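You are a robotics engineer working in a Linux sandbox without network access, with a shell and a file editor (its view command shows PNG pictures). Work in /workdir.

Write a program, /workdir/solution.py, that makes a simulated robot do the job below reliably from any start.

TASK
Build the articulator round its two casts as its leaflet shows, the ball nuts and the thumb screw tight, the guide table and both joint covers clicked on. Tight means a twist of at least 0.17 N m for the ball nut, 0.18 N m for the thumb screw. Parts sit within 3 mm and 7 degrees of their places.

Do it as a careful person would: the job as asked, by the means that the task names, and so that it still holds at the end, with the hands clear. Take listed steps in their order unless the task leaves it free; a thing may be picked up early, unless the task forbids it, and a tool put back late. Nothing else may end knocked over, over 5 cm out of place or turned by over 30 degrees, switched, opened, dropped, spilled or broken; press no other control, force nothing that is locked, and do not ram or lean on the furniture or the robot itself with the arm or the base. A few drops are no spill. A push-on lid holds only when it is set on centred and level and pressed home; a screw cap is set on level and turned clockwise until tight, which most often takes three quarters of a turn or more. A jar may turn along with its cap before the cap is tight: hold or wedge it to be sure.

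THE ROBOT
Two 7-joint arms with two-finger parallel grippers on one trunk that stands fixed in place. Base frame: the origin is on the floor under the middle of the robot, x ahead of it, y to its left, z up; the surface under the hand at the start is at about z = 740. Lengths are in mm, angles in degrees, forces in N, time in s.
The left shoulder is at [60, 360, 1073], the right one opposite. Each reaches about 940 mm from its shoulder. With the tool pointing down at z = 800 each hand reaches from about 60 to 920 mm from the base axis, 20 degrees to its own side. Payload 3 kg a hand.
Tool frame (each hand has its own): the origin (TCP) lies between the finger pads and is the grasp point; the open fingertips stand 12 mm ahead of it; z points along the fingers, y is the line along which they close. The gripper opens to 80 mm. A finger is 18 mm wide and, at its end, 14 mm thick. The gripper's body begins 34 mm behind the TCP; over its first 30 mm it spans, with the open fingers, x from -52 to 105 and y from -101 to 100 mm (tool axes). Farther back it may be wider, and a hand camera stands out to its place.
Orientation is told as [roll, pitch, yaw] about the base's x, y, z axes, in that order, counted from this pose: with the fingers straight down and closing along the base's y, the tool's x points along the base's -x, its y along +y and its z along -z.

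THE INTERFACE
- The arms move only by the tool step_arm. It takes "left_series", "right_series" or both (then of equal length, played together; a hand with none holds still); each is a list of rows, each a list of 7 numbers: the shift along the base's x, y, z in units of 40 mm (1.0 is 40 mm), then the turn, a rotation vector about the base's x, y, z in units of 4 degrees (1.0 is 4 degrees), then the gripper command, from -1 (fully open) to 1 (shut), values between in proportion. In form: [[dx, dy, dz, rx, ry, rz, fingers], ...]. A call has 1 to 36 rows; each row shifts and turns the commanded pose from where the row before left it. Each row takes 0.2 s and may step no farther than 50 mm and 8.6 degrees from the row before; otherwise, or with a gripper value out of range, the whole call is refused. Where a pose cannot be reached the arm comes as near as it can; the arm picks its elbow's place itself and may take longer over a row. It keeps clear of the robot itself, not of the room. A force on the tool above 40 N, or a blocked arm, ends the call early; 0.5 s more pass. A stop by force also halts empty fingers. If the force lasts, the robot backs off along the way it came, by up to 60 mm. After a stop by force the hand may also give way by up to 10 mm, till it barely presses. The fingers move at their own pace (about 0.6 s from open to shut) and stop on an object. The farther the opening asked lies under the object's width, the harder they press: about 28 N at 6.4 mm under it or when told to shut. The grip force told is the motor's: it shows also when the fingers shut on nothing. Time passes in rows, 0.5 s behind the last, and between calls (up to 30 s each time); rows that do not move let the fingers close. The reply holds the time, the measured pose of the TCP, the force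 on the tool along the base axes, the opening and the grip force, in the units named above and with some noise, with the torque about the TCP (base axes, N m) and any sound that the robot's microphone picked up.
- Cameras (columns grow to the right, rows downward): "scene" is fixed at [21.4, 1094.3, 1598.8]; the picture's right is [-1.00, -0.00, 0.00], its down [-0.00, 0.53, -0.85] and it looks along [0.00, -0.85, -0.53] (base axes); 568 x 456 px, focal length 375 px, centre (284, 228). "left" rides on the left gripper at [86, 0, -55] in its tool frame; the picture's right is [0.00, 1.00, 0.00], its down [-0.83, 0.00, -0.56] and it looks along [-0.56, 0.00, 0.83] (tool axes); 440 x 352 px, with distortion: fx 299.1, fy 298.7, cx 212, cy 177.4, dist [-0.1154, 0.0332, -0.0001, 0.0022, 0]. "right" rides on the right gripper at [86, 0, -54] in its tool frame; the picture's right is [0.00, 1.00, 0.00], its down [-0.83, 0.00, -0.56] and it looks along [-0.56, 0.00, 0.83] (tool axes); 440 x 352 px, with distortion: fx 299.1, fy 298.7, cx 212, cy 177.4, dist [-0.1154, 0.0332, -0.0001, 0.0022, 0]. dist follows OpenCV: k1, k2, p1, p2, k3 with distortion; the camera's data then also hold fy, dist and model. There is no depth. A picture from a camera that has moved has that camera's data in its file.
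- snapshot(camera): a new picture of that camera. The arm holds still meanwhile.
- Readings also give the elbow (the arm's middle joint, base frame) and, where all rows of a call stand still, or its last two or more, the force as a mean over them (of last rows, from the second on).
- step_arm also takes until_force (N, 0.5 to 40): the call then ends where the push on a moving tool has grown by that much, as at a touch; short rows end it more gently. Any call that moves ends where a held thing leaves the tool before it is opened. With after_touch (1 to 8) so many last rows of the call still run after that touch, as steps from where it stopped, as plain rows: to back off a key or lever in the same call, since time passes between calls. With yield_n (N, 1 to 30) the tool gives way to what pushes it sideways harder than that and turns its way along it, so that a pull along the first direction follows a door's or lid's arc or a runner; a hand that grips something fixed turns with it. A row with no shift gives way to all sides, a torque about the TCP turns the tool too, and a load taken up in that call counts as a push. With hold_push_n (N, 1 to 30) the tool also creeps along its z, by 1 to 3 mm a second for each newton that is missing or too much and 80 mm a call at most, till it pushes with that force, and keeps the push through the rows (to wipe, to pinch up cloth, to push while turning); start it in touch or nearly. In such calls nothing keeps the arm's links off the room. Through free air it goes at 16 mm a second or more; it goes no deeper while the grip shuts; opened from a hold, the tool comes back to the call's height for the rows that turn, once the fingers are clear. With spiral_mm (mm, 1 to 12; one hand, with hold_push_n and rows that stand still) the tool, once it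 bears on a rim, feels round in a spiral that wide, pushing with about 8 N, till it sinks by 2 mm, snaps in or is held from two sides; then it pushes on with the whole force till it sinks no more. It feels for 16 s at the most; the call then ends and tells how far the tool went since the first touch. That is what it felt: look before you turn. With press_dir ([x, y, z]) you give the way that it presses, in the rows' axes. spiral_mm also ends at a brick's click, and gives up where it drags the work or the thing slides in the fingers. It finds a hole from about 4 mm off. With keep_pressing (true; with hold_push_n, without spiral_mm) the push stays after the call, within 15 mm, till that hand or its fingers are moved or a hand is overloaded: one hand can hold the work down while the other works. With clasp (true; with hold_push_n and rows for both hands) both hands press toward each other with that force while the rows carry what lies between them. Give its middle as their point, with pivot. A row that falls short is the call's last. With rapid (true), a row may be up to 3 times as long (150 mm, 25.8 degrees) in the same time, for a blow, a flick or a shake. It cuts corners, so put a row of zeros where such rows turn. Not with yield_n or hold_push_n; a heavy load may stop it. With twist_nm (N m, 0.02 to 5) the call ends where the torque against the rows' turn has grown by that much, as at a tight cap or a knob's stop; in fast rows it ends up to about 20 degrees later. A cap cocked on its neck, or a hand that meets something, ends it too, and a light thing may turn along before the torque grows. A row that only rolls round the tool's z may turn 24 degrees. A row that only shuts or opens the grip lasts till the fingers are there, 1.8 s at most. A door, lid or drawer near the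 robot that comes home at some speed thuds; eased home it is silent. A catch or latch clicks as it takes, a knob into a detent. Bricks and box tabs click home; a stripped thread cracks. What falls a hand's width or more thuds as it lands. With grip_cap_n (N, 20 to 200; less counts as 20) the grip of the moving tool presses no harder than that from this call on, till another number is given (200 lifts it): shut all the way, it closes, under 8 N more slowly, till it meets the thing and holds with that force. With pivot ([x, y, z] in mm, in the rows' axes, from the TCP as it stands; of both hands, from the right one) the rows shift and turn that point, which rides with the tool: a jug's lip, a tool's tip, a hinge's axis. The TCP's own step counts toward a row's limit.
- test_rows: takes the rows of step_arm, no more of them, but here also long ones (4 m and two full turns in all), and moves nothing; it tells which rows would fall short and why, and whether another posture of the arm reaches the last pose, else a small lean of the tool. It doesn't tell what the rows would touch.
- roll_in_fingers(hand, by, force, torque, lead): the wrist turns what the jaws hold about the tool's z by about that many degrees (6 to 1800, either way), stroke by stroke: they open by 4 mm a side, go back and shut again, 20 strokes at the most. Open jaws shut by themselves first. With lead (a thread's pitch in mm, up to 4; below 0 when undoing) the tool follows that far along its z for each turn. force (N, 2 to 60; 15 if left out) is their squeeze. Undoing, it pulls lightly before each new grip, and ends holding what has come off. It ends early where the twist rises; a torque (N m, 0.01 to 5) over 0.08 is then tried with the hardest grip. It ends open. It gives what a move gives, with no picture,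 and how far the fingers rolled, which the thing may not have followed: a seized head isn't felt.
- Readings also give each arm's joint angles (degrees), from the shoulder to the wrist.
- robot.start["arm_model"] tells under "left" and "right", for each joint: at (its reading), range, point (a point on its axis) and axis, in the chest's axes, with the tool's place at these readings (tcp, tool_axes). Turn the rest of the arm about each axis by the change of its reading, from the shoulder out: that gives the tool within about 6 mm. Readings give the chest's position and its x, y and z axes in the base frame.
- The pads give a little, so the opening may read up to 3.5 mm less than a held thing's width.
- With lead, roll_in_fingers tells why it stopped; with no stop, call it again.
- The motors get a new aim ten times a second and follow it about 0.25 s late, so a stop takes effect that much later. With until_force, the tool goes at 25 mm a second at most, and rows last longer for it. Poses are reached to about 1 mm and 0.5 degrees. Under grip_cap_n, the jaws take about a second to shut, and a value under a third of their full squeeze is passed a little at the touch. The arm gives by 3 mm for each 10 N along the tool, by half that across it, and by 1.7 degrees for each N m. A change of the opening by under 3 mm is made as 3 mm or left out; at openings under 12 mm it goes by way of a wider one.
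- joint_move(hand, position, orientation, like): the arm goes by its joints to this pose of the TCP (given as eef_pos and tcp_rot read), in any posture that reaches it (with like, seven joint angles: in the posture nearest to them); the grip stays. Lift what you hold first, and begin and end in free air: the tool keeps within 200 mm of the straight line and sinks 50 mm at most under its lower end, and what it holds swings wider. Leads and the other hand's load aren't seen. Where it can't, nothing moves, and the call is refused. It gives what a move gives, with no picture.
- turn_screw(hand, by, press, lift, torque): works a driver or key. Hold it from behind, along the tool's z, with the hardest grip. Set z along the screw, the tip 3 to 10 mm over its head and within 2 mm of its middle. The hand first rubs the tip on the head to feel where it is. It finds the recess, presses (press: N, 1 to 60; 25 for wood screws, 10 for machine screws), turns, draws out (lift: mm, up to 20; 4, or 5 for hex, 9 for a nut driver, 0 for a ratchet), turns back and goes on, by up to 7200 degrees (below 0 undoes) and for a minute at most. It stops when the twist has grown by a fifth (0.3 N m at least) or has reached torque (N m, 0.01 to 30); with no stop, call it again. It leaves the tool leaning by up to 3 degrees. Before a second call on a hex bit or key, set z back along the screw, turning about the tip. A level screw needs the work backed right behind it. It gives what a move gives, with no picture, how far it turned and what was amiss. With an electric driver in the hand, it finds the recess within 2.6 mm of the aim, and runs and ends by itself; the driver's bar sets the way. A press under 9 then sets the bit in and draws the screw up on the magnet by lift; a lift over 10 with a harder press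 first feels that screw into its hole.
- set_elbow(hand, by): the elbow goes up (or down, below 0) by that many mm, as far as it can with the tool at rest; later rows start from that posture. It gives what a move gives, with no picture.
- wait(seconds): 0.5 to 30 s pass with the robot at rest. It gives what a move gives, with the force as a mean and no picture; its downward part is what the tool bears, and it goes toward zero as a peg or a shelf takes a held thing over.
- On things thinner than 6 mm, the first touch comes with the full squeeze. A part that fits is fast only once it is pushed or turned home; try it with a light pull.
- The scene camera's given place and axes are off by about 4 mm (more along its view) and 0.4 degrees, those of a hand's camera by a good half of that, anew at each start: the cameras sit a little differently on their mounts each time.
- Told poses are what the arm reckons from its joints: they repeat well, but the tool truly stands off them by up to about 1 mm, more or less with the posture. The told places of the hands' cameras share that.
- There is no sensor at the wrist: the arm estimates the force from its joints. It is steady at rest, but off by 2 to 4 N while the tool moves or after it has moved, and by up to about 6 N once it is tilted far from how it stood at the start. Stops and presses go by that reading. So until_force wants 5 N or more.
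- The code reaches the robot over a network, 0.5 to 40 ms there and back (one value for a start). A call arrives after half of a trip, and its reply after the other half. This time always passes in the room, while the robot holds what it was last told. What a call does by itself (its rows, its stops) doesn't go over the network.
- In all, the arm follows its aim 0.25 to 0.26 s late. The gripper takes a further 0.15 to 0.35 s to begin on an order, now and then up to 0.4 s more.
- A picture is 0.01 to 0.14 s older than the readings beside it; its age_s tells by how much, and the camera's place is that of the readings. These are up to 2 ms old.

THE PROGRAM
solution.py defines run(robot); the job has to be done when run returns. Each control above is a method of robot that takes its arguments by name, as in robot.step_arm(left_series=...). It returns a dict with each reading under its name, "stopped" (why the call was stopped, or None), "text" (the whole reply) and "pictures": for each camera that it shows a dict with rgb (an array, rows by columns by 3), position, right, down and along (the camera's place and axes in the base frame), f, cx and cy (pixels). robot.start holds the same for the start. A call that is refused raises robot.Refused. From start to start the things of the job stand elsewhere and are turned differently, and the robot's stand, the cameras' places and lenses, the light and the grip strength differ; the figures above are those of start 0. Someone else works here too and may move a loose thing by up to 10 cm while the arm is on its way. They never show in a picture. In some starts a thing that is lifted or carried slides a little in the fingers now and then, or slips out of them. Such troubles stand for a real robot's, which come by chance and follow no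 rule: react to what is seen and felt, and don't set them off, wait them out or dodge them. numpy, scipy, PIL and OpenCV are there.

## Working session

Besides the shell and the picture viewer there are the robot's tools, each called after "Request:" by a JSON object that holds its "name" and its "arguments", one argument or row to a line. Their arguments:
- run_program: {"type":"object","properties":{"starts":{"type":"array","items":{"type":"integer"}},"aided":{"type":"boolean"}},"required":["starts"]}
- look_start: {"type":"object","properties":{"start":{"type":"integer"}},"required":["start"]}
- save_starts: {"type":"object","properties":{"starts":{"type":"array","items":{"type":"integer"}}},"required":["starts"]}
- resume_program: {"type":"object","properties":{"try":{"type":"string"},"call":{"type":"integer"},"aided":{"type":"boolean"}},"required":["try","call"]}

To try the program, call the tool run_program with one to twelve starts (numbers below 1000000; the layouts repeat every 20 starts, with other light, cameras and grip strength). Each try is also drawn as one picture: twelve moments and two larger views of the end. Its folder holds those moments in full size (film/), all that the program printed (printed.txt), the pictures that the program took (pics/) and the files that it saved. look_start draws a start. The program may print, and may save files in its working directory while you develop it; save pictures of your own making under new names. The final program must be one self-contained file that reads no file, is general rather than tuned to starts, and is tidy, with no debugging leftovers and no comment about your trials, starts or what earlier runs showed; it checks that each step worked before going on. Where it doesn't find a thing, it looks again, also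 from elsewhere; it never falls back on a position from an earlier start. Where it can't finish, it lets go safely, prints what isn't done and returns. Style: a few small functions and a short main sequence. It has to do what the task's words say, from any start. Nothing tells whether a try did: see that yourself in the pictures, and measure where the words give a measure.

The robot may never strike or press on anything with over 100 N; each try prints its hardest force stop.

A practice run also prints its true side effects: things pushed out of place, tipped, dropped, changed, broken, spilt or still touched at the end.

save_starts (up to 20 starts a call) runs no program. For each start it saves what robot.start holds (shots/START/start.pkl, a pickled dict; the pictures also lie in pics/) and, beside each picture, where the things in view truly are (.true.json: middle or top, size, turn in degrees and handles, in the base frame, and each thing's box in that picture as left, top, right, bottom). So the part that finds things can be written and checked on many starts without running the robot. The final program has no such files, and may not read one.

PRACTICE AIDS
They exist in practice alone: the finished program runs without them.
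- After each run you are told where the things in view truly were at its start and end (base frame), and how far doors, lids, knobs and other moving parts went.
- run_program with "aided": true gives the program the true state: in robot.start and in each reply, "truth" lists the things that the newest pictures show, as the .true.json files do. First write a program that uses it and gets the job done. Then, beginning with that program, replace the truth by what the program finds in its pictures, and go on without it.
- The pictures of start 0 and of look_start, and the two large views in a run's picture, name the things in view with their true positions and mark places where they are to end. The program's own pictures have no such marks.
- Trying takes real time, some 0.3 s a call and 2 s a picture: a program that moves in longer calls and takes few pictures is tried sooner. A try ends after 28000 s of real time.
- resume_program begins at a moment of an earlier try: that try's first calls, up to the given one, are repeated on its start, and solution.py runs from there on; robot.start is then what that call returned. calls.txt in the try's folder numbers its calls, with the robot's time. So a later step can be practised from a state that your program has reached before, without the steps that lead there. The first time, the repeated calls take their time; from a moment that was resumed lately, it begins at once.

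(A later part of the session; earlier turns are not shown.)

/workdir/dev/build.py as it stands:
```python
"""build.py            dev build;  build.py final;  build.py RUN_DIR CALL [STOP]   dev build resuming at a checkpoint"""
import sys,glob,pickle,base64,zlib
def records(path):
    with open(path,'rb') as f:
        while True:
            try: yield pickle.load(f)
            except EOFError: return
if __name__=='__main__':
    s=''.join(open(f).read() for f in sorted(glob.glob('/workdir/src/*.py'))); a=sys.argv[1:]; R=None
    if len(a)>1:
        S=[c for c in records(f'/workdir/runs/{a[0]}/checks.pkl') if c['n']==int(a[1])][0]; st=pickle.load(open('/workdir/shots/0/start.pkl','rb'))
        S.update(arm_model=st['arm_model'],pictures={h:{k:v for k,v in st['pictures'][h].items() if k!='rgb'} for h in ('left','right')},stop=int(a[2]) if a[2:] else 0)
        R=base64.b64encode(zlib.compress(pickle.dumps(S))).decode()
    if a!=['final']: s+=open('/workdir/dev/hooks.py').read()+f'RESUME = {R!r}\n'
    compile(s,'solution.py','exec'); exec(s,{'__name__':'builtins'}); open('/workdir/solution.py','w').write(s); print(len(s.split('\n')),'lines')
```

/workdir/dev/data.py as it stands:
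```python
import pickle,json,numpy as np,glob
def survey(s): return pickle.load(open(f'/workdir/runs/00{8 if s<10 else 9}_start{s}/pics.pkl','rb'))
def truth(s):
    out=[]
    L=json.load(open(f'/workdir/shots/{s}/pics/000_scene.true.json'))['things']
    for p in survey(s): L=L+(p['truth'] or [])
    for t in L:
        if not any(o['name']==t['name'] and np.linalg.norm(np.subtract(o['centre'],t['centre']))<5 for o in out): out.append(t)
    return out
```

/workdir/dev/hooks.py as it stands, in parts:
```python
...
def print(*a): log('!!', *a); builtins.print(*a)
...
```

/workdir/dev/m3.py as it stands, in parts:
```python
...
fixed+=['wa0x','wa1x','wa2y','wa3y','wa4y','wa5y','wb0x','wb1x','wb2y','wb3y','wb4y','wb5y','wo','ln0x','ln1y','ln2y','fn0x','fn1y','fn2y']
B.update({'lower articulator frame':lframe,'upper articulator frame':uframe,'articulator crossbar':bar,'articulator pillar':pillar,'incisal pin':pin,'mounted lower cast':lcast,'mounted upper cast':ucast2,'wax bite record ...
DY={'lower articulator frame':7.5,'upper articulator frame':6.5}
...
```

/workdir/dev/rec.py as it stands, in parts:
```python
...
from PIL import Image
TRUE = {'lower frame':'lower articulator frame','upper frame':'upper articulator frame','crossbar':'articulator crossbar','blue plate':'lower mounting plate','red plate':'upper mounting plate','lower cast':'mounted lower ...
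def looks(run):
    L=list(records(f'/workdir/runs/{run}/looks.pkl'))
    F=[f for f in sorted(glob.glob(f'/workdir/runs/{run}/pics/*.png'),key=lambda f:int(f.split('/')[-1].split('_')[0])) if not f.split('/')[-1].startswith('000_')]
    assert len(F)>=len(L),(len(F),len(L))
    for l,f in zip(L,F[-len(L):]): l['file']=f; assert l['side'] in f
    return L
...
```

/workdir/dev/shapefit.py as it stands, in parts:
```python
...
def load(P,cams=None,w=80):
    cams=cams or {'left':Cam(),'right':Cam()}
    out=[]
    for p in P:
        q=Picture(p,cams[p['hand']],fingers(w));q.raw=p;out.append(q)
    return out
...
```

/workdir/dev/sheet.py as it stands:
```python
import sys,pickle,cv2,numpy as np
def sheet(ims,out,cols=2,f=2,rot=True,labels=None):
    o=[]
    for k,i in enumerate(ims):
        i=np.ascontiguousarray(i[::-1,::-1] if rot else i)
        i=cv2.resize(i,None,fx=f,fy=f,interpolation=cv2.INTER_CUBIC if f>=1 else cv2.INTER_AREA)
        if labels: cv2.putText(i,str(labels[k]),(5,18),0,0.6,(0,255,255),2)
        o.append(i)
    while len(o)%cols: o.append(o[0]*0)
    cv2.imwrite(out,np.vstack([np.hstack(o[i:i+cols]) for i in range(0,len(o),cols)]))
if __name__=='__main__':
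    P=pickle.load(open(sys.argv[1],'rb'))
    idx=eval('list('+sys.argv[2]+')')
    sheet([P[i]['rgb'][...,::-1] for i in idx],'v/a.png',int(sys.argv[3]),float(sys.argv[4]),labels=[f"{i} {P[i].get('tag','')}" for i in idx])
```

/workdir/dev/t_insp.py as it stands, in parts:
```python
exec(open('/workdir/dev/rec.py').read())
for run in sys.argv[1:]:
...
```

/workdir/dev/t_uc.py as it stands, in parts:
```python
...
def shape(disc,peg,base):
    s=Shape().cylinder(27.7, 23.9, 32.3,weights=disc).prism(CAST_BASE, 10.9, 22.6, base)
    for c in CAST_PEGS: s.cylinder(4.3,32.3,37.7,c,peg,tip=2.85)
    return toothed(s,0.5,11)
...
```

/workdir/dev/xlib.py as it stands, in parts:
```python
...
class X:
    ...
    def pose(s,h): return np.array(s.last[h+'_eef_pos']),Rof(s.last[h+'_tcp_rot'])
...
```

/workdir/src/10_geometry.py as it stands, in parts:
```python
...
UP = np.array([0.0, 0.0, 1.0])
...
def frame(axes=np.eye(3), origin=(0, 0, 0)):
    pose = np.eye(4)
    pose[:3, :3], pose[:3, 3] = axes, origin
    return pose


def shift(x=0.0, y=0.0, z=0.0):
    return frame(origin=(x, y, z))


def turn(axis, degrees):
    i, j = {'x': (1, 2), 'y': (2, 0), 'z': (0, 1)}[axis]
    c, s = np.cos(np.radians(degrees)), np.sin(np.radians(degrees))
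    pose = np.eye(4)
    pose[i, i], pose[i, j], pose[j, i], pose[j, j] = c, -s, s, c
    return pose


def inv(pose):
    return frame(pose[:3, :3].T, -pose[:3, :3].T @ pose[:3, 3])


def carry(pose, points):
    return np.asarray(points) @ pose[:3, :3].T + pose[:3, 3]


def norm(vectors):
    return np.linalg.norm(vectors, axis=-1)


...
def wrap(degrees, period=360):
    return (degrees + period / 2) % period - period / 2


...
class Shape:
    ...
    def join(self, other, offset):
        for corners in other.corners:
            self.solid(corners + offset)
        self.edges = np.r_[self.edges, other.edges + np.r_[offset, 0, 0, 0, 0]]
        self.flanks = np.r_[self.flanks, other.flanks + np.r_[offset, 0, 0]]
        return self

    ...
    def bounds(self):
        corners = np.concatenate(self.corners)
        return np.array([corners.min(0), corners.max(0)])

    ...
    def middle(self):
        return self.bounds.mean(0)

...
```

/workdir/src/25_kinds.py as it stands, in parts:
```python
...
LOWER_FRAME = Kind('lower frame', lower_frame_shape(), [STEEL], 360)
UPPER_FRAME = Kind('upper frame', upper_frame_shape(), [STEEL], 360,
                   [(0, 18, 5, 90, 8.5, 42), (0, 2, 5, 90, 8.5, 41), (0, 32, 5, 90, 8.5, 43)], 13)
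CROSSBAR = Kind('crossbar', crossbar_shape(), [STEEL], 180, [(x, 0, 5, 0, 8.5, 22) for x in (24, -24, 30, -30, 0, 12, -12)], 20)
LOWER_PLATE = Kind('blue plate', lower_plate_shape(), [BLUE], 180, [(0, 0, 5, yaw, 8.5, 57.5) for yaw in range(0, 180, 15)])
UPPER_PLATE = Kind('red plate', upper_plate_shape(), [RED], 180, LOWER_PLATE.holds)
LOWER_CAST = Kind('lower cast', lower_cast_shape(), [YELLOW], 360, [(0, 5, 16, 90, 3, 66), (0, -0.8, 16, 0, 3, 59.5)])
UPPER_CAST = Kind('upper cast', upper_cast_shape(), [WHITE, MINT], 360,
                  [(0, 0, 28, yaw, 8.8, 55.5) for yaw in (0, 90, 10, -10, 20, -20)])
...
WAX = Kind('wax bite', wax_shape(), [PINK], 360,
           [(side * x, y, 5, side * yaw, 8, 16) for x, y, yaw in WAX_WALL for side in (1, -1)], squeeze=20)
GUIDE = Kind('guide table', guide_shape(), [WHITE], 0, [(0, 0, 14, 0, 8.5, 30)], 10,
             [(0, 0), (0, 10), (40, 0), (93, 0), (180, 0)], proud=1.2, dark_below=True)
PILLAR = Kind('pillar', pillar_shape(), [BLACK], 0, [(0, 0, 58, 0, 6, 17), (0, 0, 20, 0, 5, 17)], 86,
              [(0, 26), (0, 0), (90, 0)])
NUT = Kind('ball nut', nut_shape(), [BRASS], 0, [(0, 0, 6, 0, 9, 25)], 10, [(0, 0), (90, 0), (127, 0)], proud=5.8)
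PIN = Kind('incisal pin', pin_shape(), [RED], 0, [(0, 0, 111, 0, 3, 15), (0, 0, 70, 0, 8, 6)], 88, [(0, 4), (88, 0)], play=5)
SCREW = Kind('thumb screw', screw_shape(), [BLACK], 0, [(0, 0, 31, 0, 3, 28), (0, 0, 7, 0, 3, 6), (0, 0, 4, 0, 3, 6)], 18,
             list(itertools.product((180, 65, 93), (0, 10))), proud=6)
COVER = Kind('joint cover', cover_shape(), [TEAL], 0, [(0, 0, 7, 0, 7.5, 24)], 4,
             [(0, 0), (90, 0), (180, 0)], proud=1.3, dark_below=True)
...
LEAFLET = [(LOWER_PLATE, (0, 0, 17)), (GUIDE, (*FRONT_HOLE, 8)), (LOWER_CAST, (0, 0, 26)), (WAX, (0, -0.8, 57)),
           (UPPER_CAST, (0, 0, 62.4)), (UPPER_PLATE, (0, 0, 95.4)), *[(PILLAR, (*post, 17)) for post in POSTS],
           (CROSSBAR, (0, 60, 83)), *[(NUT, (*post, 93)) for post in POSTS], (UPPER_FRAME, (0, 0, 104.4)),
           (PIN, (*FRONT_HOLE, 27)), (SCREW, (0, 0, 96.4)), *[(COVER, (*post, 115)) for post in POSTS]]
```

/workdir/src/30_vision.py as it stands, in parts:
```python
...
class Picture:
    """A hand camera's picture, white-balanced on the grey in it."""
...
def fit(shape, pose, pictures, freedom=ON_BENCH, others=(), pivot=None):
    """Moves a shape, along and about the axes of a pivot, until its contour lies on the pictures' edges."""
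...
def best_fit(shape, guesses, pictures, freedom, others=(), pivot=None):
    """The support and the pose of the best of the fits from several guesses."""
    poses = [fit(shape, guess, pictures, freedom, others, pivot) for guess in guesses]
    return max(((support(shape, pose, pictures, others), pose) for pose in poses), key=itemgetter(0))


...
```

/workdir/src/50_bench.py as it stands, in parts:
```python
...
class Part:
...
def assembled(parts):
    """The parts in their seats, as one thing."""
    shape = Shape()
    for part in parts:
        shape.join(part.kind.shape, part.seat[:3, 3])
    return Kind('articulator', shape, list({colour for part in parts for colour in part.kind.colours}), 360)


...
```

View /workdir/v/a.png

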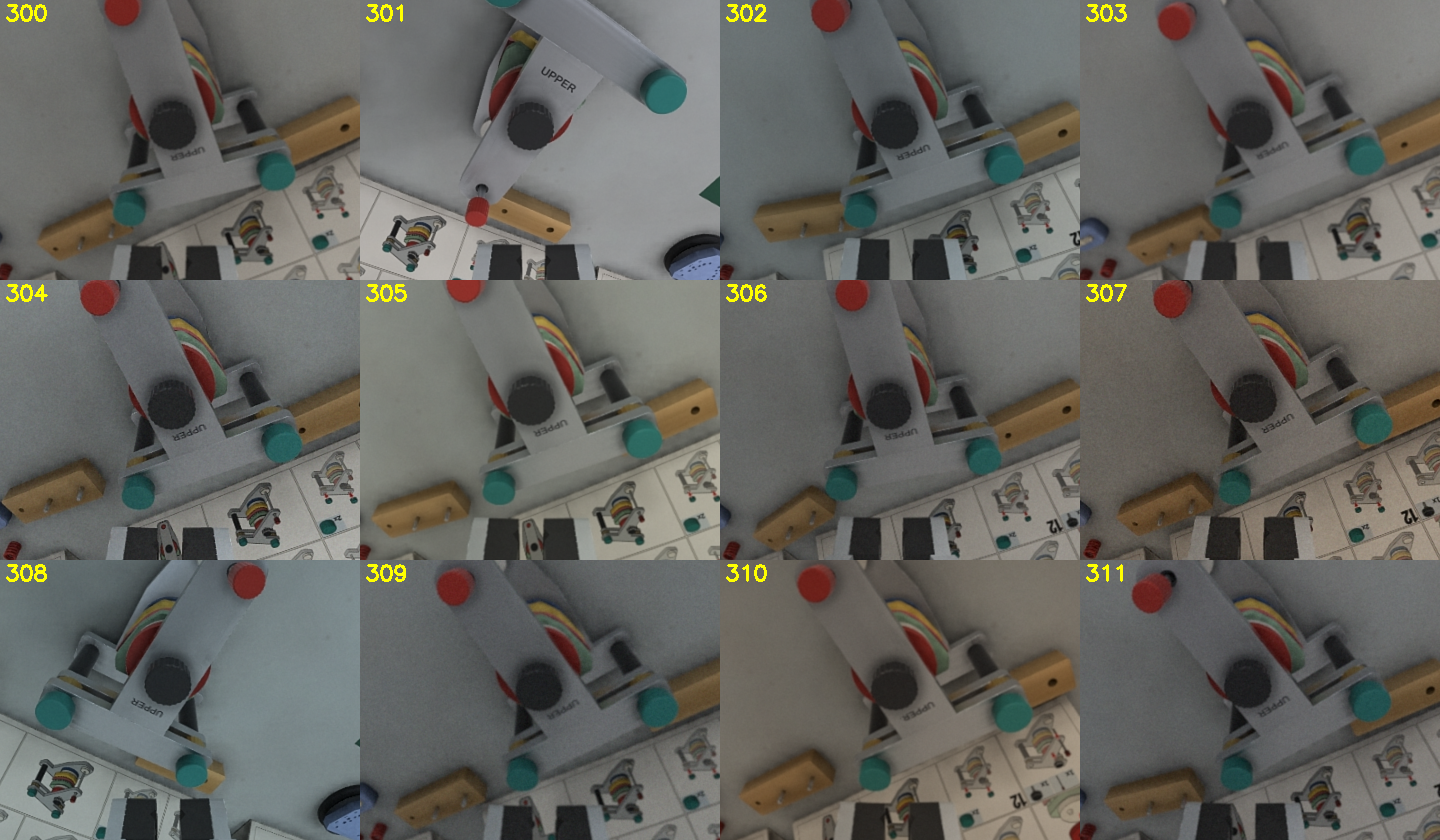

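```bash
mkdir -p /workdir/v && cd /workdir && cat > dev/ends046.txt <<'E'
300 F 586 -130 -101|P 663 -89 790|P 641 -197 790|X 652 -143 828 -101|B 593 -131 764 78|L 593 -132 783 -101|W 592 -132 801 -103|U 593 -132 821 -104|R 593 -133 840 -106|T 587 -131 849 -101|I 523 -118 827|N 641 -197 845|N 663 -89 845|G 523 -117 758|S 593 -133 854|C 663 -90 862
301 F 572 20 88|P 503 -33 790|P 506 77 790|X 505 22 828 -92|B 565 20 764 87|L 566 20 783 87|W 567 19 801 87|U 566 19 821 87|R 565 19 840 -95|T 571 19 849 88|I 637 18 827|G 637 18 758|S 566 19 854|C 503 -33 862|C 507 77 862
302 F 583 -75 -97|P 656 -28 790|X 649 -83 828 -97|B 590 -76 764 82|L 590 -76 783 -99|U 589 -77 821 -98|R 590 -78 840 83|T 584 -76 849 -96|N 643 -138 845|S 590 -78 854|C 656 -29 862|C 644 -138 862
303 F 575 -74 -91|P 643 -20 790|X 642 -75 828 -91|B 582 -74 764 88|U 582 -75 821 -91|R 582 -75 840 88|T 576 -74 849 -92|N 643 -20 845|G 510 -73 758|C 644 -21 862
304 F 582 -50 -95|P 654 -1 790|P 644 -110 790|X 649 -55 828 -95|B 590 -50 764 -95|L 589 -50 783 -93|W 588 -49 801 -95|U 590 -49 821 -93|R 591 -50 840 -92|T 584 -50 849 -95|I 518 -45 827|N 645 -111 845|G 518 -45 758|S 591 -50 854|C 654 -1 862|C 645 -110 862
305 F 684 -70 -96|P 745 -131 790|X 750 -77 828 -95|L 690 -71 783 -97|W 689 -71 801 -97|U 690 -72 821 -97|T 684 -70 849 -96|I 619 -64 827|N 745 -131 845|G 619 -63 758|S 690 -72 854|C 756 -22 862|C 745 -132 862
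306 F 580 -87 -105|L 587 -90 783 -106|U 587 -90 821 -106|R 587 -91 840 -107|T 581 -88 849 -105|N 631 -158 845|S 587 -91 854|C 631 -159 862
307 F 580 -42 -88|P 645 15 790|P 649 -94 790|X 647 -40 828 -88|B 588 -41 764 92|L 587 -42 783 -88|W 586 -42 801 -89|U 587 -42 821 -88|R 588 -43 840 -89|T 582 -42 849 -88|I 516 -44 827|N 649 -94 845|G 516 -44 758|S 588 -43 854|C 646 15 862|C 650 -95 862
308 F 579 13 -91|P 646 67 790|P 645 -44 790|X 646 12 828 -91|B 586 12 764 -91|L 586 12 783 -90|W 585 12 801 -91|U 585 12 821 -90|R 586 12 840 -90|T 580 12 849 -91|I 514 14 827|N 647 67 845|N 646 -43 845|G 514 13 758|S 586 12 854|C 645 -43 862
309 F 580 -202 -86|P 643 -142 790|P 651 -252 790|X 647 -197 828 -86|B 588 -201 764 -86|L 587 -202 783 -86|W 587 -202 801 -85|U 587 -202 821 -86|R 588 -202 840 93|T 581 -202 849 -86|I 515 -206 827|N 651 -252 845|N 643 -142 845|G 515 -206 758|S 588 -202 854|C 651 -252 862
310 F 600 -70 -89|P 666 -13 790|P 668 -123 790|X 667 -68 828 -89|L 607 -70 783 -87|W 606 -71 801 -88|U 606 -71 821 -87|R 607 -71 840 93|T 601 -71 849 -89|I 536 -72 827|N 669 -123 845|G 535 -72 758|S 607 -71 854|C 669 -124 862|C 666 -14 862
311 F 578 -90 -83|L 586 -89 783 -84|W 586 -89 801 -86|U 586 -89 821 -86|R 587 -89 840 -86|T 580 -90 849 -83|N 652 -137 845|G 514 -98 758|S 587 -89 854|C 652 -137 862|C 639 -28 862
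E
cat > dev/t_end.py <<'E'
"""Offsets of the listed end poses from the seats; unlisted parts measured in the last pictures."""
import sys,glob,json
sys.path.insert(0,'/workdir'); from solution import *
K=dict(P=PILLAR,X=CROSSBAR,B=LOWER_PLATE,L=LOWER_CAST,W=WAX,U=UPPER_CAST,R=UPPER_PLATE,T=UPPER_FRAME,I=PIN,N=NUT,G=GUIDE,S=SCREW,C=COVER)
np.set_printoptions(suppress=True,precision=1)
def pic(f):
    d=json.load(open(f[:-3]+'json')); d['rgb']=cv2.imread(f)[...,::-1]
    cam=frame(Rotation.from_matrix(np.c_[d['right'],d['down'],d['along']]).as_matrix(),d['position'])
    return Picture(d,cam,np.eye(4),None)
for line in open(sys.argv[2]):
    s,rest=line.strip().split(' ',1); items=[i.split() for i in rest.split('|')]
    x,y,yaw=map(float,items[0][1:]); base=shift(x,y,740)@turn('z',yaw)@shift(*-LOWER_FRAME.shape.middle[:2])
    worst=(0,''); wy=(0,'')
    for k,*v in items[1:]:
        v=list(map(float,v)); kind=K[k]
        d=min(norm(carry(base@shift(*seat),kind.shape.middle)-v[:3]) for kk,seat in LEAFLET if kk is kind)
        worst=max(worst,(round(d,1),kind.name))
        if kind.period: wy=max(wy,(abs(wrap(v[3]-yaw,kind.period)),kind.name))
    fs=sorted(glob.glob(f'/workdir/runs/{sys.argv[1]}_start{s}/pics/*.png'),key=lambda f:int(f.split('/')[-1].split('_')[0]))[-2:]
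    P=[pic(f) for f in fs]
    g=[shift(a,b,c)@base@shift(0,0,104.4) for a in (-3,0,3) for b in (-3,0,3) for c in (-3,0,3)]
    m,up=best_fit(UPPER_FRAME.shape,g,P,(9,9,9,.01,.01,3)); ref=up@shift(0,0,-104.4); oth=[(UPPER_FRAME.shape,up)]
    out=[]
    for kind,seat in LEAFLET[-4:]:
        p0=ref@shift(*seat); top=UP*kind.shape.bounds[1,2]
        m,p=best_fit(kind.shape,[shift(a,b,c)@p0 for a in (-3,0,3) for b in (-3,0,3) for c in (0,4)],P,(9,9,9,.01,.01,.01),oth)
        out.append(f'{kind.name.split()[1]} {carry(inv(p0)@p,top)-top} {m:.2f}')
    print(s,'worst',worst[0],worst[1],'| yaw',wy[0],wy[1],'|',' '.join(out))
E
OMP_NUM_THREADS=1 python3 dev/t_end.py 046 dev/ends046.txt
python3 - <<'E'
import glob,cv2,numpy as np
ims=[]
for s in (311,302,303,306):
    fs=sorted(glob.glob(f'/workdir/runs/046_start{s}/pics/*.png'),key=lambda f:int(f.split('/')[-1].split('_')[0]))[-2:]
    col=[cv2.imread(f) for f in fs]
    for c in col: cv2.putText(c,str(s),(5,20),0,0.7,(0,255,255),2)
    ims.append(np.vstack(col))
cv2.imwrite('/workdir/v/a.png',np.hstack(ims))
E
```

```text
300 worst 1.8 thumb screw | yaw 5.0 red plate | pin [-0.1 -3.3  0.7] 0.56 screw [ 0.7 -1.8 -0.1] 0.54 cover [-1.1 -0.7  0.2] 0.64 cover [ 0.7 -0.6  0.5] 0.55
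301 worst 2.0 wax bite | yaw 3.0 red plate | pin [0.8 0.9 0.1] 0.74 screw [ 0.2 -0.8 -0.7] 0.61 cover [ 1.6 -0.3  0.7] 0.69 cover [-0.1 -0.7  0.2] 0.69
302 worst 2.3 thumb screw | yaw 2.0 lower cast | pin [ 4.  -3.8  4.4] 0.38 screw [ 3.2 -3.   4.7] 0.40 cover [-1.9 -1.   1.2] 0.48 cover [-0.9  2.5  3.7] 0.39
303 worst 1.2 joint cover | yaw 1.0 upper frame | pin [-1.2 -0.3 -3.5] 0.43 screw [ 1.2 -2.7 -1.3] 0.36 cover [-0.  -0.4 -1.1] 0.46 cover [ 0.1 -2.8 -1.4] 0.40
304 worst 2.2 upper cast | yaw 3.0 red plate | pin [ 1.1 -1.4 -0.4] 0.52 screw [-0.9 -0.5 -0.9] 0.53 cover [-0.5 -0.3 -0.1] 0.64 cover [ 0.6 -0.3 -0.4] 0.61
305 worst 2.0 thumb screw | yaw 1.0 wax bite | pin [-0.1 -1.7  0.3] 0.37 screw [ 0.9 -0.1 -1.1] 0.38 cover [-4.5  1.8 -6.2] 0.45 cover [-3.2 -1.9 -2.9] 0.39
306 worst 2.3 thumb screw | yaw 2.0 red plate | pin [ 1.2  4.2 -0.6] 0.15 screw [-0.3  3.6 -2.5] 0.35 cover [ 0.8  0.5 -2.1] 0.55 cover [-4.3  0.4 -2.1] 0.50
307 worst 1.7 thumb screw | yaw 1.0 wax bite | pin [ 0.3 -1.7  0.2] 0.56 screw [-0.2 -0.8 -1.4] 0.52 cover [-1.9  0.5 -1.5] 0.58 cover [ 0.5  1.3 -1.6] 0.49
308 worst 1.4 guide table | yaw 1.0 upper cast | pin [-2.8 -2.6  5.1] 0.50 screw [ 1.7 -2.8  2.7] 0.44 cover [-0.6 -2.7  0.6] 0.49 cover [ 0.3 -2.4  0.3] 0.51
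309 worst 1.2 thumb screw | yaw 1.0 wax bite | pin [ 0.1 -1.8  1.6] 0.43 screw [ 0.6  0.  -1.1] 0.39 cover [-0.6 -0.2 -0.6] 0.47 cover [-0.4  5.3  0.7] 0.41
310 worst 1.5 thumb screw | yaw 2.0 upper cast | pin [ 1.8 -3.5  5.4] 0.43 screw [-0.7 -2.6  2.9] 0.41 cover [-1.8 -1.2  0.2] 0.51 cover [ 0.2 -0.3 -0.2] 0.45
311 worst 1.9 thumb screw | yaw 3.0 wax bite | pin [ 3.1  0.3 -1.2] 0.38 screw [-0.1 -4.  -1.3] 0.40 cover [-1.5  0.6 -2. ] 0.43 cover [ 0.6 -3.8 -1.8] 0.41
```

View /workdir/v/a.png

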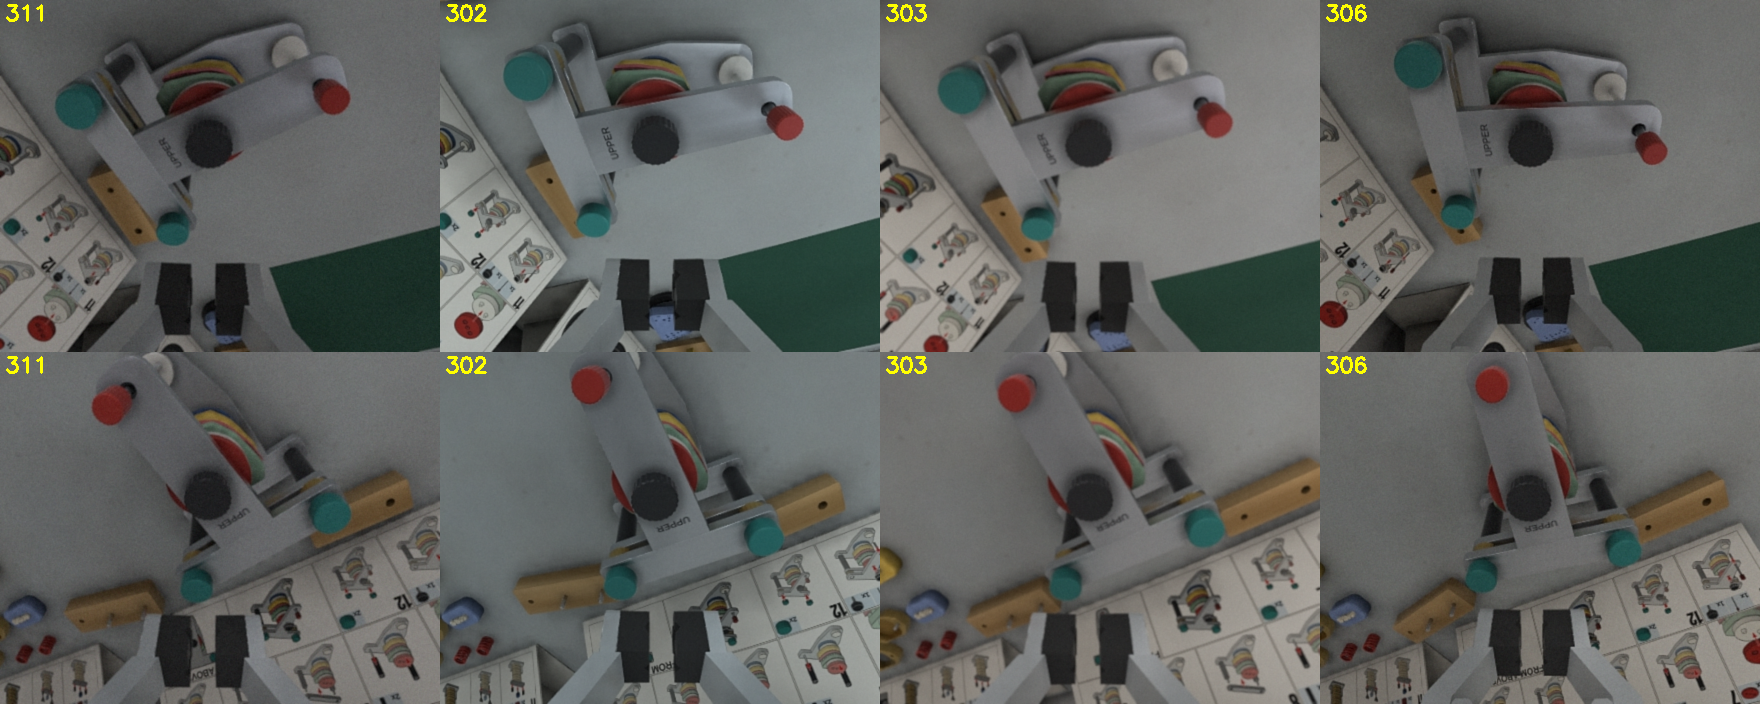

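```bash
cd /workdir && python3 - <<'E'
s=open('dev/t_end.py').read()
a=s.index("    g=[shift(a,b,c)"); 
s=s[:a]+'''    parts=tuple([Part(LOWER_FRAME,np.eye(4))]+[Part(k,shift(*q)) for k,q in LEAFLET if k is not PIN]); sh=assembled(parts).shape
    for p in P:
        g=[shift(*p.pose[:3,:3]@(a,b,0))@base for a in (-6,-3,0,3,6) for b in (-6,-3,0,3,6)]
        m,seen=best_fit(sh,g,[p],(9,9,9,1,1,2)); seen=fit(sh,seen,[p],(9,9,9,1,1,2)); p.pose=base@inv(seen)@p.pose
    out=[]
    for kind,seat in LEAFLET[-4:]:
        p0=base@shift(*seat); top=UP*kind.shape.bounds[1,2]; oth=[(k.shape,base@shift(*q)) for k,q in LEAFLET if k not in (PIN,SCREW,COVER)]
        m,p=best_fit(kind.shape,[shift(a,b,c)@p0 for a in (-2,0,2) for b in (-2,0,2) for c in (0,3)],P,(9,9,9,.01,.01,.01),oth)
        out.append(f'{kind.name.split()[1]} {carry(inv(p0)@p,top)-top} {m:.2f}')
    print(s,' '.join(out))
'''
open('dev/t_end2.py','w').write(s)
E
OMP_NUM_THREADS=1 python3 dev/t_end2.py 046 dev/ends046.txt
```

```text
300 pin [-0.2 -0.5 -0.8] 0.50 screw [ 0.6  0.2 -1.2] 0.59 cover [-0.1  0.  -0.5] 0.66 cover [-0.   0.1 -0.3] 0.59
301 pin [1.  0.8 0.3] 0.72 screw [ 0.2 -0.4 -0.4] 0.62 cover [1.5 0.  1.3] 0.66 cover [ 0.  -0.1  0. ] 0.69
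302 pin [ 1.7 -0.3 -0.1] 0.52 screw [ 0.6 -0.2 -1. ] 0.60 cover [-0.2 -0.1 -0.7] 0.67 cover [-0.3  0.4 -0.4] 0.60
303 pin [-0.6 -0.1 -0.6] 0.53 screw [ 0.5  0.2 -1. ] 0.53 cover [-0.2  0.1 -0.2] 0.64 cover [-0.  -0.4 -0.1] 0.54
304 pin [1.9 0.7 0.3] 0.72 screw [-0.6  0.1 -0.6] 0.65 cover [ 0.2 -0.2  0.1] 0.70 cover [ 0.   0.1 -0.3] 0.65
305 pin [-0.8 -1.8 -0.6] 0.61 screw [ 0.7  0.1 -1. ] 0.61 cover [-0.2 -0.  -0.4] 0.66 cover [ 0.1  0.1 -0.5] 0.61
306 pin [-0.7 -0.2 -0.6] 0.55 screw [ 0.6 -0.  -1.1] 0.61 cover [-0.2  0.1 -0.3] 0.70 cover [-0.  -0.  -0.1] 0.63
307 pin [ 0.9  0.8 -0.9] 0.55 screw [ 0.6  0.1 -1.2] 0.63 cover [-0.1 -0.1 -0.2] 0.71 cover [-0.1  0.3 -0.4] 0.62
308 pin [-1.2  0.2  1. ] 0.74 screw [ 0.3 -0.2 -0.4] 0.64 cover [-0.1  0.2 -0.4] 0.70 cover [-0.3 -0.1 -0. ] 0.66
309 pin [-0.7 -1.  -0.2] 0.66 screw [ 0.7  0.6 -1.2] 0.59 cover [-0.3 -0.1 -0.5] 0.66 cover [-0.1 -0.  -0.5] 0.60
310 pin [-0.9 -1.  -0.3] 0.48 screw [ 0.4 -0.3 -1. ] 0.54 cover [ 0.   0.  -0.3] 0.63 cover [-0.   0.3 -0.4] 0.58
311 pin [ 3.5  0.4 -0.5] 0.57 screw [-0.   0.4 -0.8] 0.60 cover [-0.2 -0.2 -0.1] 0.66 cover [ 0.  -0.1 -0.3] 0.63
```

```bash
cd /workdir; cat dev/rec.py | head -30; cat > dev/t_pin.py <<'E'
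exec(open('/workdir/dev/rec.py').read())
import glob
for run in sorted(glob.glob('/workdir/runs/'+sys.argv[1]+'_*')):
    L=list(records(run+'/looks.pkl')); rows=[]
    for l in L:
        if l['part'] is None or l['part']<14 or not l['state']['built'][13]: continue
        T={t['name']:t for t in l['truth']}
        p,g,u,f=T.get('incisal pin'),T.get('incisal guide table'),T.get(TRUE['upper frame']),T.get(TRUE['lower frame'])
        if p and g and p['centre'][2]<835 and norm(np.subtract(p['centre'],g['centre'])[:2])<15: rows.append((l['part'],np.subtract(p['centre'],g['centre']),p['tilt'],p))
    if rows: print(run[-3:],'first',rows[0][:3],'last',rows[-1][:3])
print(rows[-1][3])
E
OMP_NUM_THREADS=1 python3 dev/t_pin.py 045; grep -h -E "entered" runs/045_*/log.txt | cut -c1-120
```

```text
"""Loads the looks of a dev run."""
exec(open('/workdir/dev/sv.py').read())
from build import records
from PIL import Image
TRUE = {'lower frame':'lower articulator frame','upper frame':'upper articulator frame','crossbar':'articulator crossbar','blue plate':'lower mounting plate','red plate':'upper mounting plate','lower cast':'mounted lower cast','upper cast':'mounted upper cast','wax bite':'wax bite record','guide table':'incisal guide table','pillar':'articulator pillar'}
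def looks(run):
    L=list(records(f'/workdir/runs/{run}/looks.pkl'))
    F=[f for f in sorted(glob.glob(f'/workdir/runs/{run}/pics/*.png'),key=lambda f:int(f.split('/')[-1].split('_')[0])) if not f.split('/')[-1].startswith('000_')]
    assert len(F)>=len(L),(len(F),len(L))
    for l,f in zip(L,F[-len(L):]): l['file']=f; assert l['side'] in f
    return L
def picture(l):
    a=[a for a in l['state']['arms'] if a['side']==l['side']][0]
    return Picture(dict(l['data'],rgb=np.array(Image.open(l['file']).convert('RGB'))),l['tool'],a['mount'],finger_shape(l['w']))
def world(l):
    b=Bench([])
    for t,p,k in zip(b.things,l['state']['poses'],l['state']['built']): t.pose,t.built=p,k
    return b
def true_thing(l,kind,pose):
    m=carry(pose,kind.shape.middle)
    return min([t for t in l['truth'] if t['name']==TRUE.get(kind.name,kind.name)],key=lambda t:norm(m-t['centre']),default=None)
def true_of(l,kind,pose):
    t=true_thing(l,kind,pose); m=carry(pose,kind.shape.middle)
    return '' if not t else f"TRUE d{(t['centre']-m).round(1)} yaw {wrap(t['yaw']-yaw_of(pose),kind.period) if kind.period else 0:.1f} tilt {t['tilt']}"
def draw(p,items,scale=2):
    im=cv2.resize(bgr(p),None,fx=scale,fy=scale,interpolation=cv2.INTER_CUBIC)
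    for shape,pose,col in items:
        for q in p.project(carry(pose,p.contour(shape,pose)[:,:3]))[0]: cv2.circle(im,tuple(((q+.5)*scale-.5).round().astype(int)),1,col,-1)
    return im
220 first (14, array([-1., -1., 69.]), 1) last (17, array([ 0.,  0., 69.]), 1)
221 first (14, array([ 0.,  0., 69.]), 0) last (17, array([ 0.,  0., 69.]), 0)
222 first (14, array([ 0.,  1., 69.]), 0) last (17, array([ 0.,  1., 69.]), 0)
223 first (14, array([ 1.,  0., 69.]), 0) last (17, array([-1.,  0., 69.]), 2)
224 first (14, array([ 0.,  0., 69.]), 1) last (17, array([ 0.,  1., 69.]), 2)
226 first (14, array([ 0.,  0., 69.]), 0) last (17, array([-1., -1., 69.]), 1)
229 first (14, array([ 0.,  0., 69.]), 0) last (17, array([ 1.,  0., 69.]), 0)
233 first (14, array([-1.,  0., 69.]), 3) last (17, array([-1.,  0., 69.]), 3)
235 first (14, array([ 0., -1., 69.]), 0) last (17, array([ 1.,  0., 69.]), 1)
237 first (14, array([ 0.,  0., 69.]), 0) last (17, array([ 0., -1., 69.]), 0)
238 first (14, array([-1.,  0., 69.]), 0) last (17, array([ 0.,  0., 69.]), 0)
247 first (14, array([ 0.,  1., 69.]), 4) last (17, array([ 0., -1., 69.]), 2)
{'name': 'incisal pin', 'centre': [517.0, -41.0, 827.0], 'size': [15.0, 15.0, 120.0], 'yaw': -66.0, 'tilt': 2, 'foot_top_z': [767.0, 887.0]}
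[577 969s p182]   entered: tip [  1.   -1.6 114.7] hole [ 0.2 -0.3] merit 0.55
[522 836s p165]   entered: tip [  0.9  -2.  114. ] hole [0.1 0.7] merit 0.66
[521 897s p165]   entered: tip [  2.5  -1.  113.7] hole [0.2 0. ] merit 0.66
[548 936s p167]   entered: tip [  1.5  -1.3 113.6] hole [ 0.7 -0.7] merit 0.64
[528 824s p162]   entered: tip [  1.7  -1.8 114.1] hole [-0.2 -0.4] merit 0.67
[439 713s p131]   entered: tip [  2.    0.1 114.2] hole [0.2 0.2] merit 0.59
[473 799s p144]   entered: tip [  1.2  -0.3 114.1] hole [0.7 0.5] merit 0.51
[576 1014s p180]   entered: tip [ -3.9  -0.7 114. ] hole [0.6 1.6] merit 0.58
[542 928s p164]   entered: tip [  1.5  -1.1 113.9] hole [-0.3  0. ] merit 0.63
[532 923s p161]   entered: tip [  1.2  -0.5 113.9] hole [0.8 0.2] merit 0.66
[475 797s p147]   entered: tip [  1.1   0.1 115.6] hole [-0.2 -0.7] merit 0.56
[469 783s p142]   entered: tip [ -4.9  -0.8 113.9] hole [1. 3.] merit 0.58
```

```bash
cd /workdir; for s in 233 247 222; do echo == $s; awk '/==== incisal pin/,/==== thumb screw/' runs/045_start$s/log.txt | cut -c1-190; done
```

```text
== 233
[556 949s p171] ==== incisal pin real 2105
[561 993s p173]   frame right 0.63 [678.4   4.3 740. ] yaw -85.7 tilt 0.0 TRUE d[ 0.9 -0.7  0. ] yaw 1 tilt 0
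[561 993s p173]   pick right lean 0 at [ -0.   0. 114.] room 10.1 35
[563 996s p174]   recheck1 c0.47 [ 820.9 -246.7  744. ] yaw 0.1 tilt 0.0 TRUE d[ 1.1 -2.3  0.4] yaw 0 tilt 1
[565 1000s p175]   recheck2 c0.33 [ 820.9 -246.8  744. ] yaw 0.1 tilt 0.0 TRUE d[ 1.1 -2.2  0.4] yaw 0 tilt 1
[567 1001s p176]   picked w 14.2 27.2 off [-0.2 -0.  -0.1] yaw 0.0 tilt 0.0
[569 1005s p177]   regard 0.54 was 0.48 d [ 0.  -0.1  0.1] [-0. -0. -0.]  w 14.2 TRUE d[ 0.5 -1.9  0.5] yaw 0 tilt 1
[569 1005s p177]   confirm 0.56
[573 1009s p179]   tipped True [24, 27, 33, 49, 62, 43, 36] TRUE d[ 1.4 -0.7  1.8] yaw 0 tilt 4 pin TRUE d[ 0.1 -3.   0.4] yaw 0 tilt 3
[576 1014s p180]   tipped False [56, 48, 40, 33, 30, 30, 25] TRUE d[ 1.4 -0.7 -0.2] yaw 0 tilt 0 pin TRUE d[ 0.3 -3.1  0. ] yaw 0 tilt 3
[576 1014s p180]   entered: tip [ -3.9  -0.7 114. ] hole [0.6 1.6] merit 0.58
[577 1018s p180]   down [0.9 0.3 0.1] F [-0.8 -1.   1.4]
[584 1027s p182]   frame right 0.51 [678.6   3.9 740. ] yaw -85.5 tilt 0.0 TRUE d[ 0.7 -0.3  0. ] yaw 0 tilt 0
[584 1027s p182]   verify c0.44 [-3.6  0.8 -0. ] yaw -2.5 tilt 0.0 TRUE d[ 0.1 -0.2  0.4] yaw 0 tilt 3
[584 1027s p182] ==== thumb screw real 2204
== 247
[454 761s p135] ==== incisal pin real 1803
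[454 761s p135]   pick right lean 0 at [  0.   0. 114.] room 10.1 35
[456 765s p136]   recheck1 c0.48 [ 716.8 -303.7  744. ] yaw 3.7 tilt 0.0 TRUE d[ 0.2 -0.3  0.4] yaw 0 tilt 1
[458 769s p137]   recheck2 c0.29 [ 716.7 -303.6  744. ] yaw 3.7 tilt 0.0 TRUE d[ 0.3 -0.4  0.4] yaw 0 tilt 1
[460 770s p138]   picked w 14.3 25.1 off [-0. -0. -0.] yaw 0.0 tilt 0.0
[462 774s p139]   regard 0.55 was 0.51 d [ 0.  -0.1 -0. ] [-0. -0. -0.]  w 14.3 TRUE d[ 0.6 -0.7  0.1] yaw 0 tilt 1
[462 774s p139]   confirm 0.63
[466 779s p141]   tipped True [27, 32, 38, 47, 49, 44, 37] TRUE d[-0.5 -0.8  1.7] yaw 0 tilt 4 pin TRUE d[-0.8 -2.2  0. ] yaw 0 tilt 3
[469 783s p142]   tipped False [55, 39, 36, 27, 25, 27, 30] TRUE d[ 0.5 -0.8 -0.3] yaw 0 tilt 0 pin TRUE d[-0.4 -3.   0. ] yaw 0 tilt 3
[469 783s p142]   entered: tip [ -4.9  -0.8 113.9] hole [1. 3.] merit 0.58
[470 787s p142]   down [-0.4  0.  -0. ] F [-3.9  1.3  2.1]
[477 797s p144]   frame right 0.56 [589.  -38.5 740. ] yaw -89.3 tilt 0.0 TRUE d[-0.6 -0.5 -0. ] yaw 0 tilt 0
[477 797s p144]   verify c0.54 [-3.7  0.8 -0. ] yaw 8.7 tilt 0.0 TRUE d[0.  0.3 0.4] yaw 0 tilt 4
[477 797s p144] ==== thumb screw real 1885
== 222
[504 866s p157] ==== incisal pin real 1855
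[509 881s p159]   frame right 0.52 [593.9 -66.8 740.1] yaw -101.3 tilt 0.0 TRUE d[-0.7  0.3 -0. ] yaw 0 tilt 0
[509 881s p159]   pick right lean 0 at [ -0.   0. 114.] room 10.1 35
[511 884s p160]   recheck1 c0.47 [ 691.  -318.1  744. ] yaw -3.2 tilt 0.0 TRUE d[-0.  -0.9  0.4] yaw 0 tilt 1
[513 887s p161]   recheck2 c0.30 [ 691.  -318.1  744. ] yaw -3.2 tilt 0.0 TRUE d[-0.  -0.9  0.4] yaw 0 tilt 1
[515 889s p162]   picked w 15.1 33.3 off [-0.2 -0.   0.3] yaw 0.0 tilt 0.0
[517 892s p163]   regard 0.44 was 0.41 d [ 0.  -0.1 -0. ] [-0. -0. -0.]  w 15.1 TRUE d[ 0.4 -1.4  0.3] yaw 0 tilt 1
[517 892s p163]   confirm 0.57
[521 897s p165]   tipped False [59, 56, 40, 31, 26, 22, 21] TRUE d[-0.3 -0.2 -0.3] yaw 1 tilt 0 pin TRUE d[-0.8  0.2  0.5] yaw 0 tilt 0
[521 897s p165]   entered: tip [  2.5  -1.  113.7] hole [0.2 0. ] merit 0.66
[522 902s p165]   down [ 0.6  0.3 -0.2] F [-0.5  0.2  3.1]
[529 911s p167]   frame right 0.49 [594.  -66.6 740.1] yaw -101.4 tilt 0.0 TRUE d[-0.8  0.1 -0. ] yaw 0 tilt 0
[529 911s p167]   verify c0.60 [-0.3 -0.3  0. ] yaw 22.7 tilt 0.0 TRUE d[-0.4  0.4  0.4] yaw 0 tilt 0
[529 911s p167] ==== thumb screw real 1906
```

```bash
cd /workdir && python3 - <<'E'
import glob,cv2,numpy as np,json
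# the pictures of the pin's insertion in the newest tries: camera low over the front hole
for s in (311,300):
    fs=sorted(glob.glob(f'/workdir/runs/046_start{s}/pics/*.png'),key=lambda f:int(f.split('/')[-1].split('_')[0]))
    print(s,len(fs))
    for f in fs[-75:]:
        d=json.load(open(f[:-3]+'json'))
        if d['position'][2]>1005 and d['position'][2]<1045: print('  ',f.split('/')[-1],np.round(d['position'],1),np.round(d['along'],3))
E
```

```text
311 224
   603_right.png [ 500.7 -183.6 1036.5] [ 0.079  0.559 -0.826]
   605_right.png [ 490.  -182.3 1039.6] [ 0.079  0.558 -0.826]
   607_right.png [ 500.5 -182.7 1019.4] [ 0.08   0.566 -0.821]
   613_right.png [ 555.3 -170.  1028.8] [ 0.193  0.531 -0.825]
   615_right.png [ 510.6  -46.9 1029.2] [ 0.485 -0.285 -0.827]
   618_left.png [ 511.1 -131.9 1028.6] [ 0.485  0.284 -0.827]
   621_left.png [ 556.    -7.9 1028.8] [ 0.192 -0.528 -0.827]
   752_left.png [ 556.9   -8.7 1029.3] [ 0.188 -0.528 -0.828]
   755_left.png [ 511.3 -131.9 1028.8] [ 0.483  0.281 -0.829]
   781_left.png [ 557.1   -9.2 1029.3] [ 0.191 -0.526 -0.829]
   783_left.png [ 512.7 -131.  1028.9] [ 0.484  0.279 -0.829]
   812_right.png [ 557.1 -170.3 1029.1] [ 0.197  0.528 -0.826]
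   814_right.png [ 512.4  -47.4 1028.9] [ 0.486 -0.277 -0.828]
300 220
   517_right.png [ 504.5 -202.7 1036.9] [ 0.108  0.549 -0.829]
   519_right.png [ 495.3 -200.7 1040.7] [ 0.109  0.55  -0.828]
   521_right.png [ 506.1 -204.2 1020.6] [ 0.11   0.56  -0.822]
   528_right.png [ 562.4 -213.2 1029.5] [ 0.194  0.524 -0.829]
   530_right.png [ 518.   -89.9 1029.5] [ 0.486 -0.283 -0.827]
   571_left.png [ 565.3  -51.8 1029.1] [ 0.194 -0.53  -0.826]
   573_left.png [ 519.8 -175.7 1029.3] [ 0.487  0.282 -0.826]
   588_right.png [ 345.   -47.2 1029.6] [ 0.56   0.698 -0.447]
   720_left.png [ 565.3  -50.1 1029.2] [ 0.188 -0.53  -0.826]
   722_left.png [ 519.7 -173.7 1029.1] [ 0.488  0.28  -0.827]
   752_right.png [ 563.8 -210.1 1029.6] [ 0.197  0.526 -0.827]
   755_right.png [ 519.2  -87.3 1029.4] [ 0.49  -0.284 -0.824]
   784_right.png [ 561.8 -212.6 1029.5] [ 0.194  0.528 -0.826]
   786_right.png [ 517.6  -90.3 1029.4] [ 0.49  -0.279 -0.826]
```

```bash
cd /workdir; cat dev/sv.py | head -20; cat > dev/t_pp.py <<'E'
"""The pictures of enter_hole in runs without logs: the one after which the camera sinks by about 20 mm."""
import sys,glob,json
sys.path.insert(0,'/workdir'); from solution import *
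np.set_printoptions(suppress=True,precision=1,linewidth=200)
def files(run): return sorted(glob.glob(f'/workdir/runs/{run}/pics/*.png'),key=lambda f:int(f.split('/')[-1].split('_')[0]))
def meta(f): return json.load(open(f[:-3]+'json'))
def aims(run):
    fs=[f for f in files(run) if 'scene' not in f]; M=[meta(f) for f in fs]
    for i in range(1,len(fs)-1):
        a,b,c=(np.array(M[j]['position']) for j in (i-1,i,i+1))
        if 1030<b[2]<1050 and 9<norm(a-b)<13 and 14<b[2]-c[2]<27:
            n=1
            while norm(np.array(M[i+n+1]['position'])-c)<8: n+=1
            yield fs[i],n
if __name__=='__main__':
    ims=[]
    for r in sorted(glob.glob('/workdir/runs/046_*')):
        for f,n in aims(r.split('/')[-1]):
            print(f,'dips',n); im=cv2.resize(cv2.imread(f)[20:230,160:270],None,fx=2.2,fy=2.2,interpolation=cv2.INTER_CUBIC); cv2.putText(im,r[-3:]+f' d{n}',(5,20),0,0.6,(0,255,255),2); ims.append(im)
    while len(ims)%6: ims.append(ims[0]*0)
    cv2.imwrite('/workdir/v/a.png',np.vstack([np.hstack(ims[i:i+6]) for i in range(0,len(ims),6)]))
E
OMP_NUM_THREADS=1 python3 dev/t_pp.py
```

```text
"""Loads the sources and the recorded surveys."""
import sys,glob,pickle,time;sys.path.insert(0,'/workdir/dev')
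for _f in sorted(glob.glob('/workdir/'+__import__('os').environ.get('SRC','src')+'/*.py')): exec(compile(open(_f).read(),_f,'exec'))
import data
from sheet import sheet
np.set_printoptions(suppress=True,linewidth=200,precision=2)
NEW=[40,41,43,44,45,47,50,52,53,54,58,59]
def load(s):
    if s<20:
        C=pickle.load(open('/workdir/dev/calall.pkl','rb')); P=[p for p in data.survey(s) if p['tag']=='survey']
        L=[dict(data=p,tool=frame(p['pose'][1],p['pose'][0]),mount=C[s,p['hand']][1],tag='survey '+p['hand']) for p in P]
    else: L=pickle.load(open(f'/workdir/runs/029_start{s}/log.pkl','rb'))
    out=[]
    for h in ('left','right'):
        M=[l for l in L if l['tag']=='survey '+h]; a=Arm.__new__(Arm); a.mount=M[0]['mount']
        Q=[Picture(l['data'],l['tool'],a.mount,finger_shape(80)) for l in M]; a.calibrate(Q); out+=Q
    return out
def truth(s): return data.truth(s%20)
def fmt(P): return f'{P[:3,3].round(1)} yaw {yaw_of(P):.0f} tilt {tilt_of(P):.0f}'
def bgr(p): return np.clip(p.rgb[...,::-1]*140,0,255).astype(np.uint8)
/workdir/runs/046_start300/pics/519_right.png dips 1
/workdir/runs/046_start301/pics/544_right.png dips 1
/workdir/runs/046_start302/pics/653_right.png dips 1
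/workdir/runs/046_start303/pics/598_right.png dips 1
/workdir/runs/046_start304/pics/608_right.png dips 1
/workdir/runs/046_start305/pics/542_right.png dips 1
/workdir/runs/046_start306/pics/481_right.png dips 1
/workdir/runs/046_start307/pics/532_right.png dips 1
/workdir/runs/046_start308/pics/511_right.png dips 1
/workdir/runs/046_start309/pics/509_right.png dips 1
/workdir/runs/046_start310/pics/536_right.png dips 1
/workdir/runs/046_start311/pics/605_right.png dips 1
```

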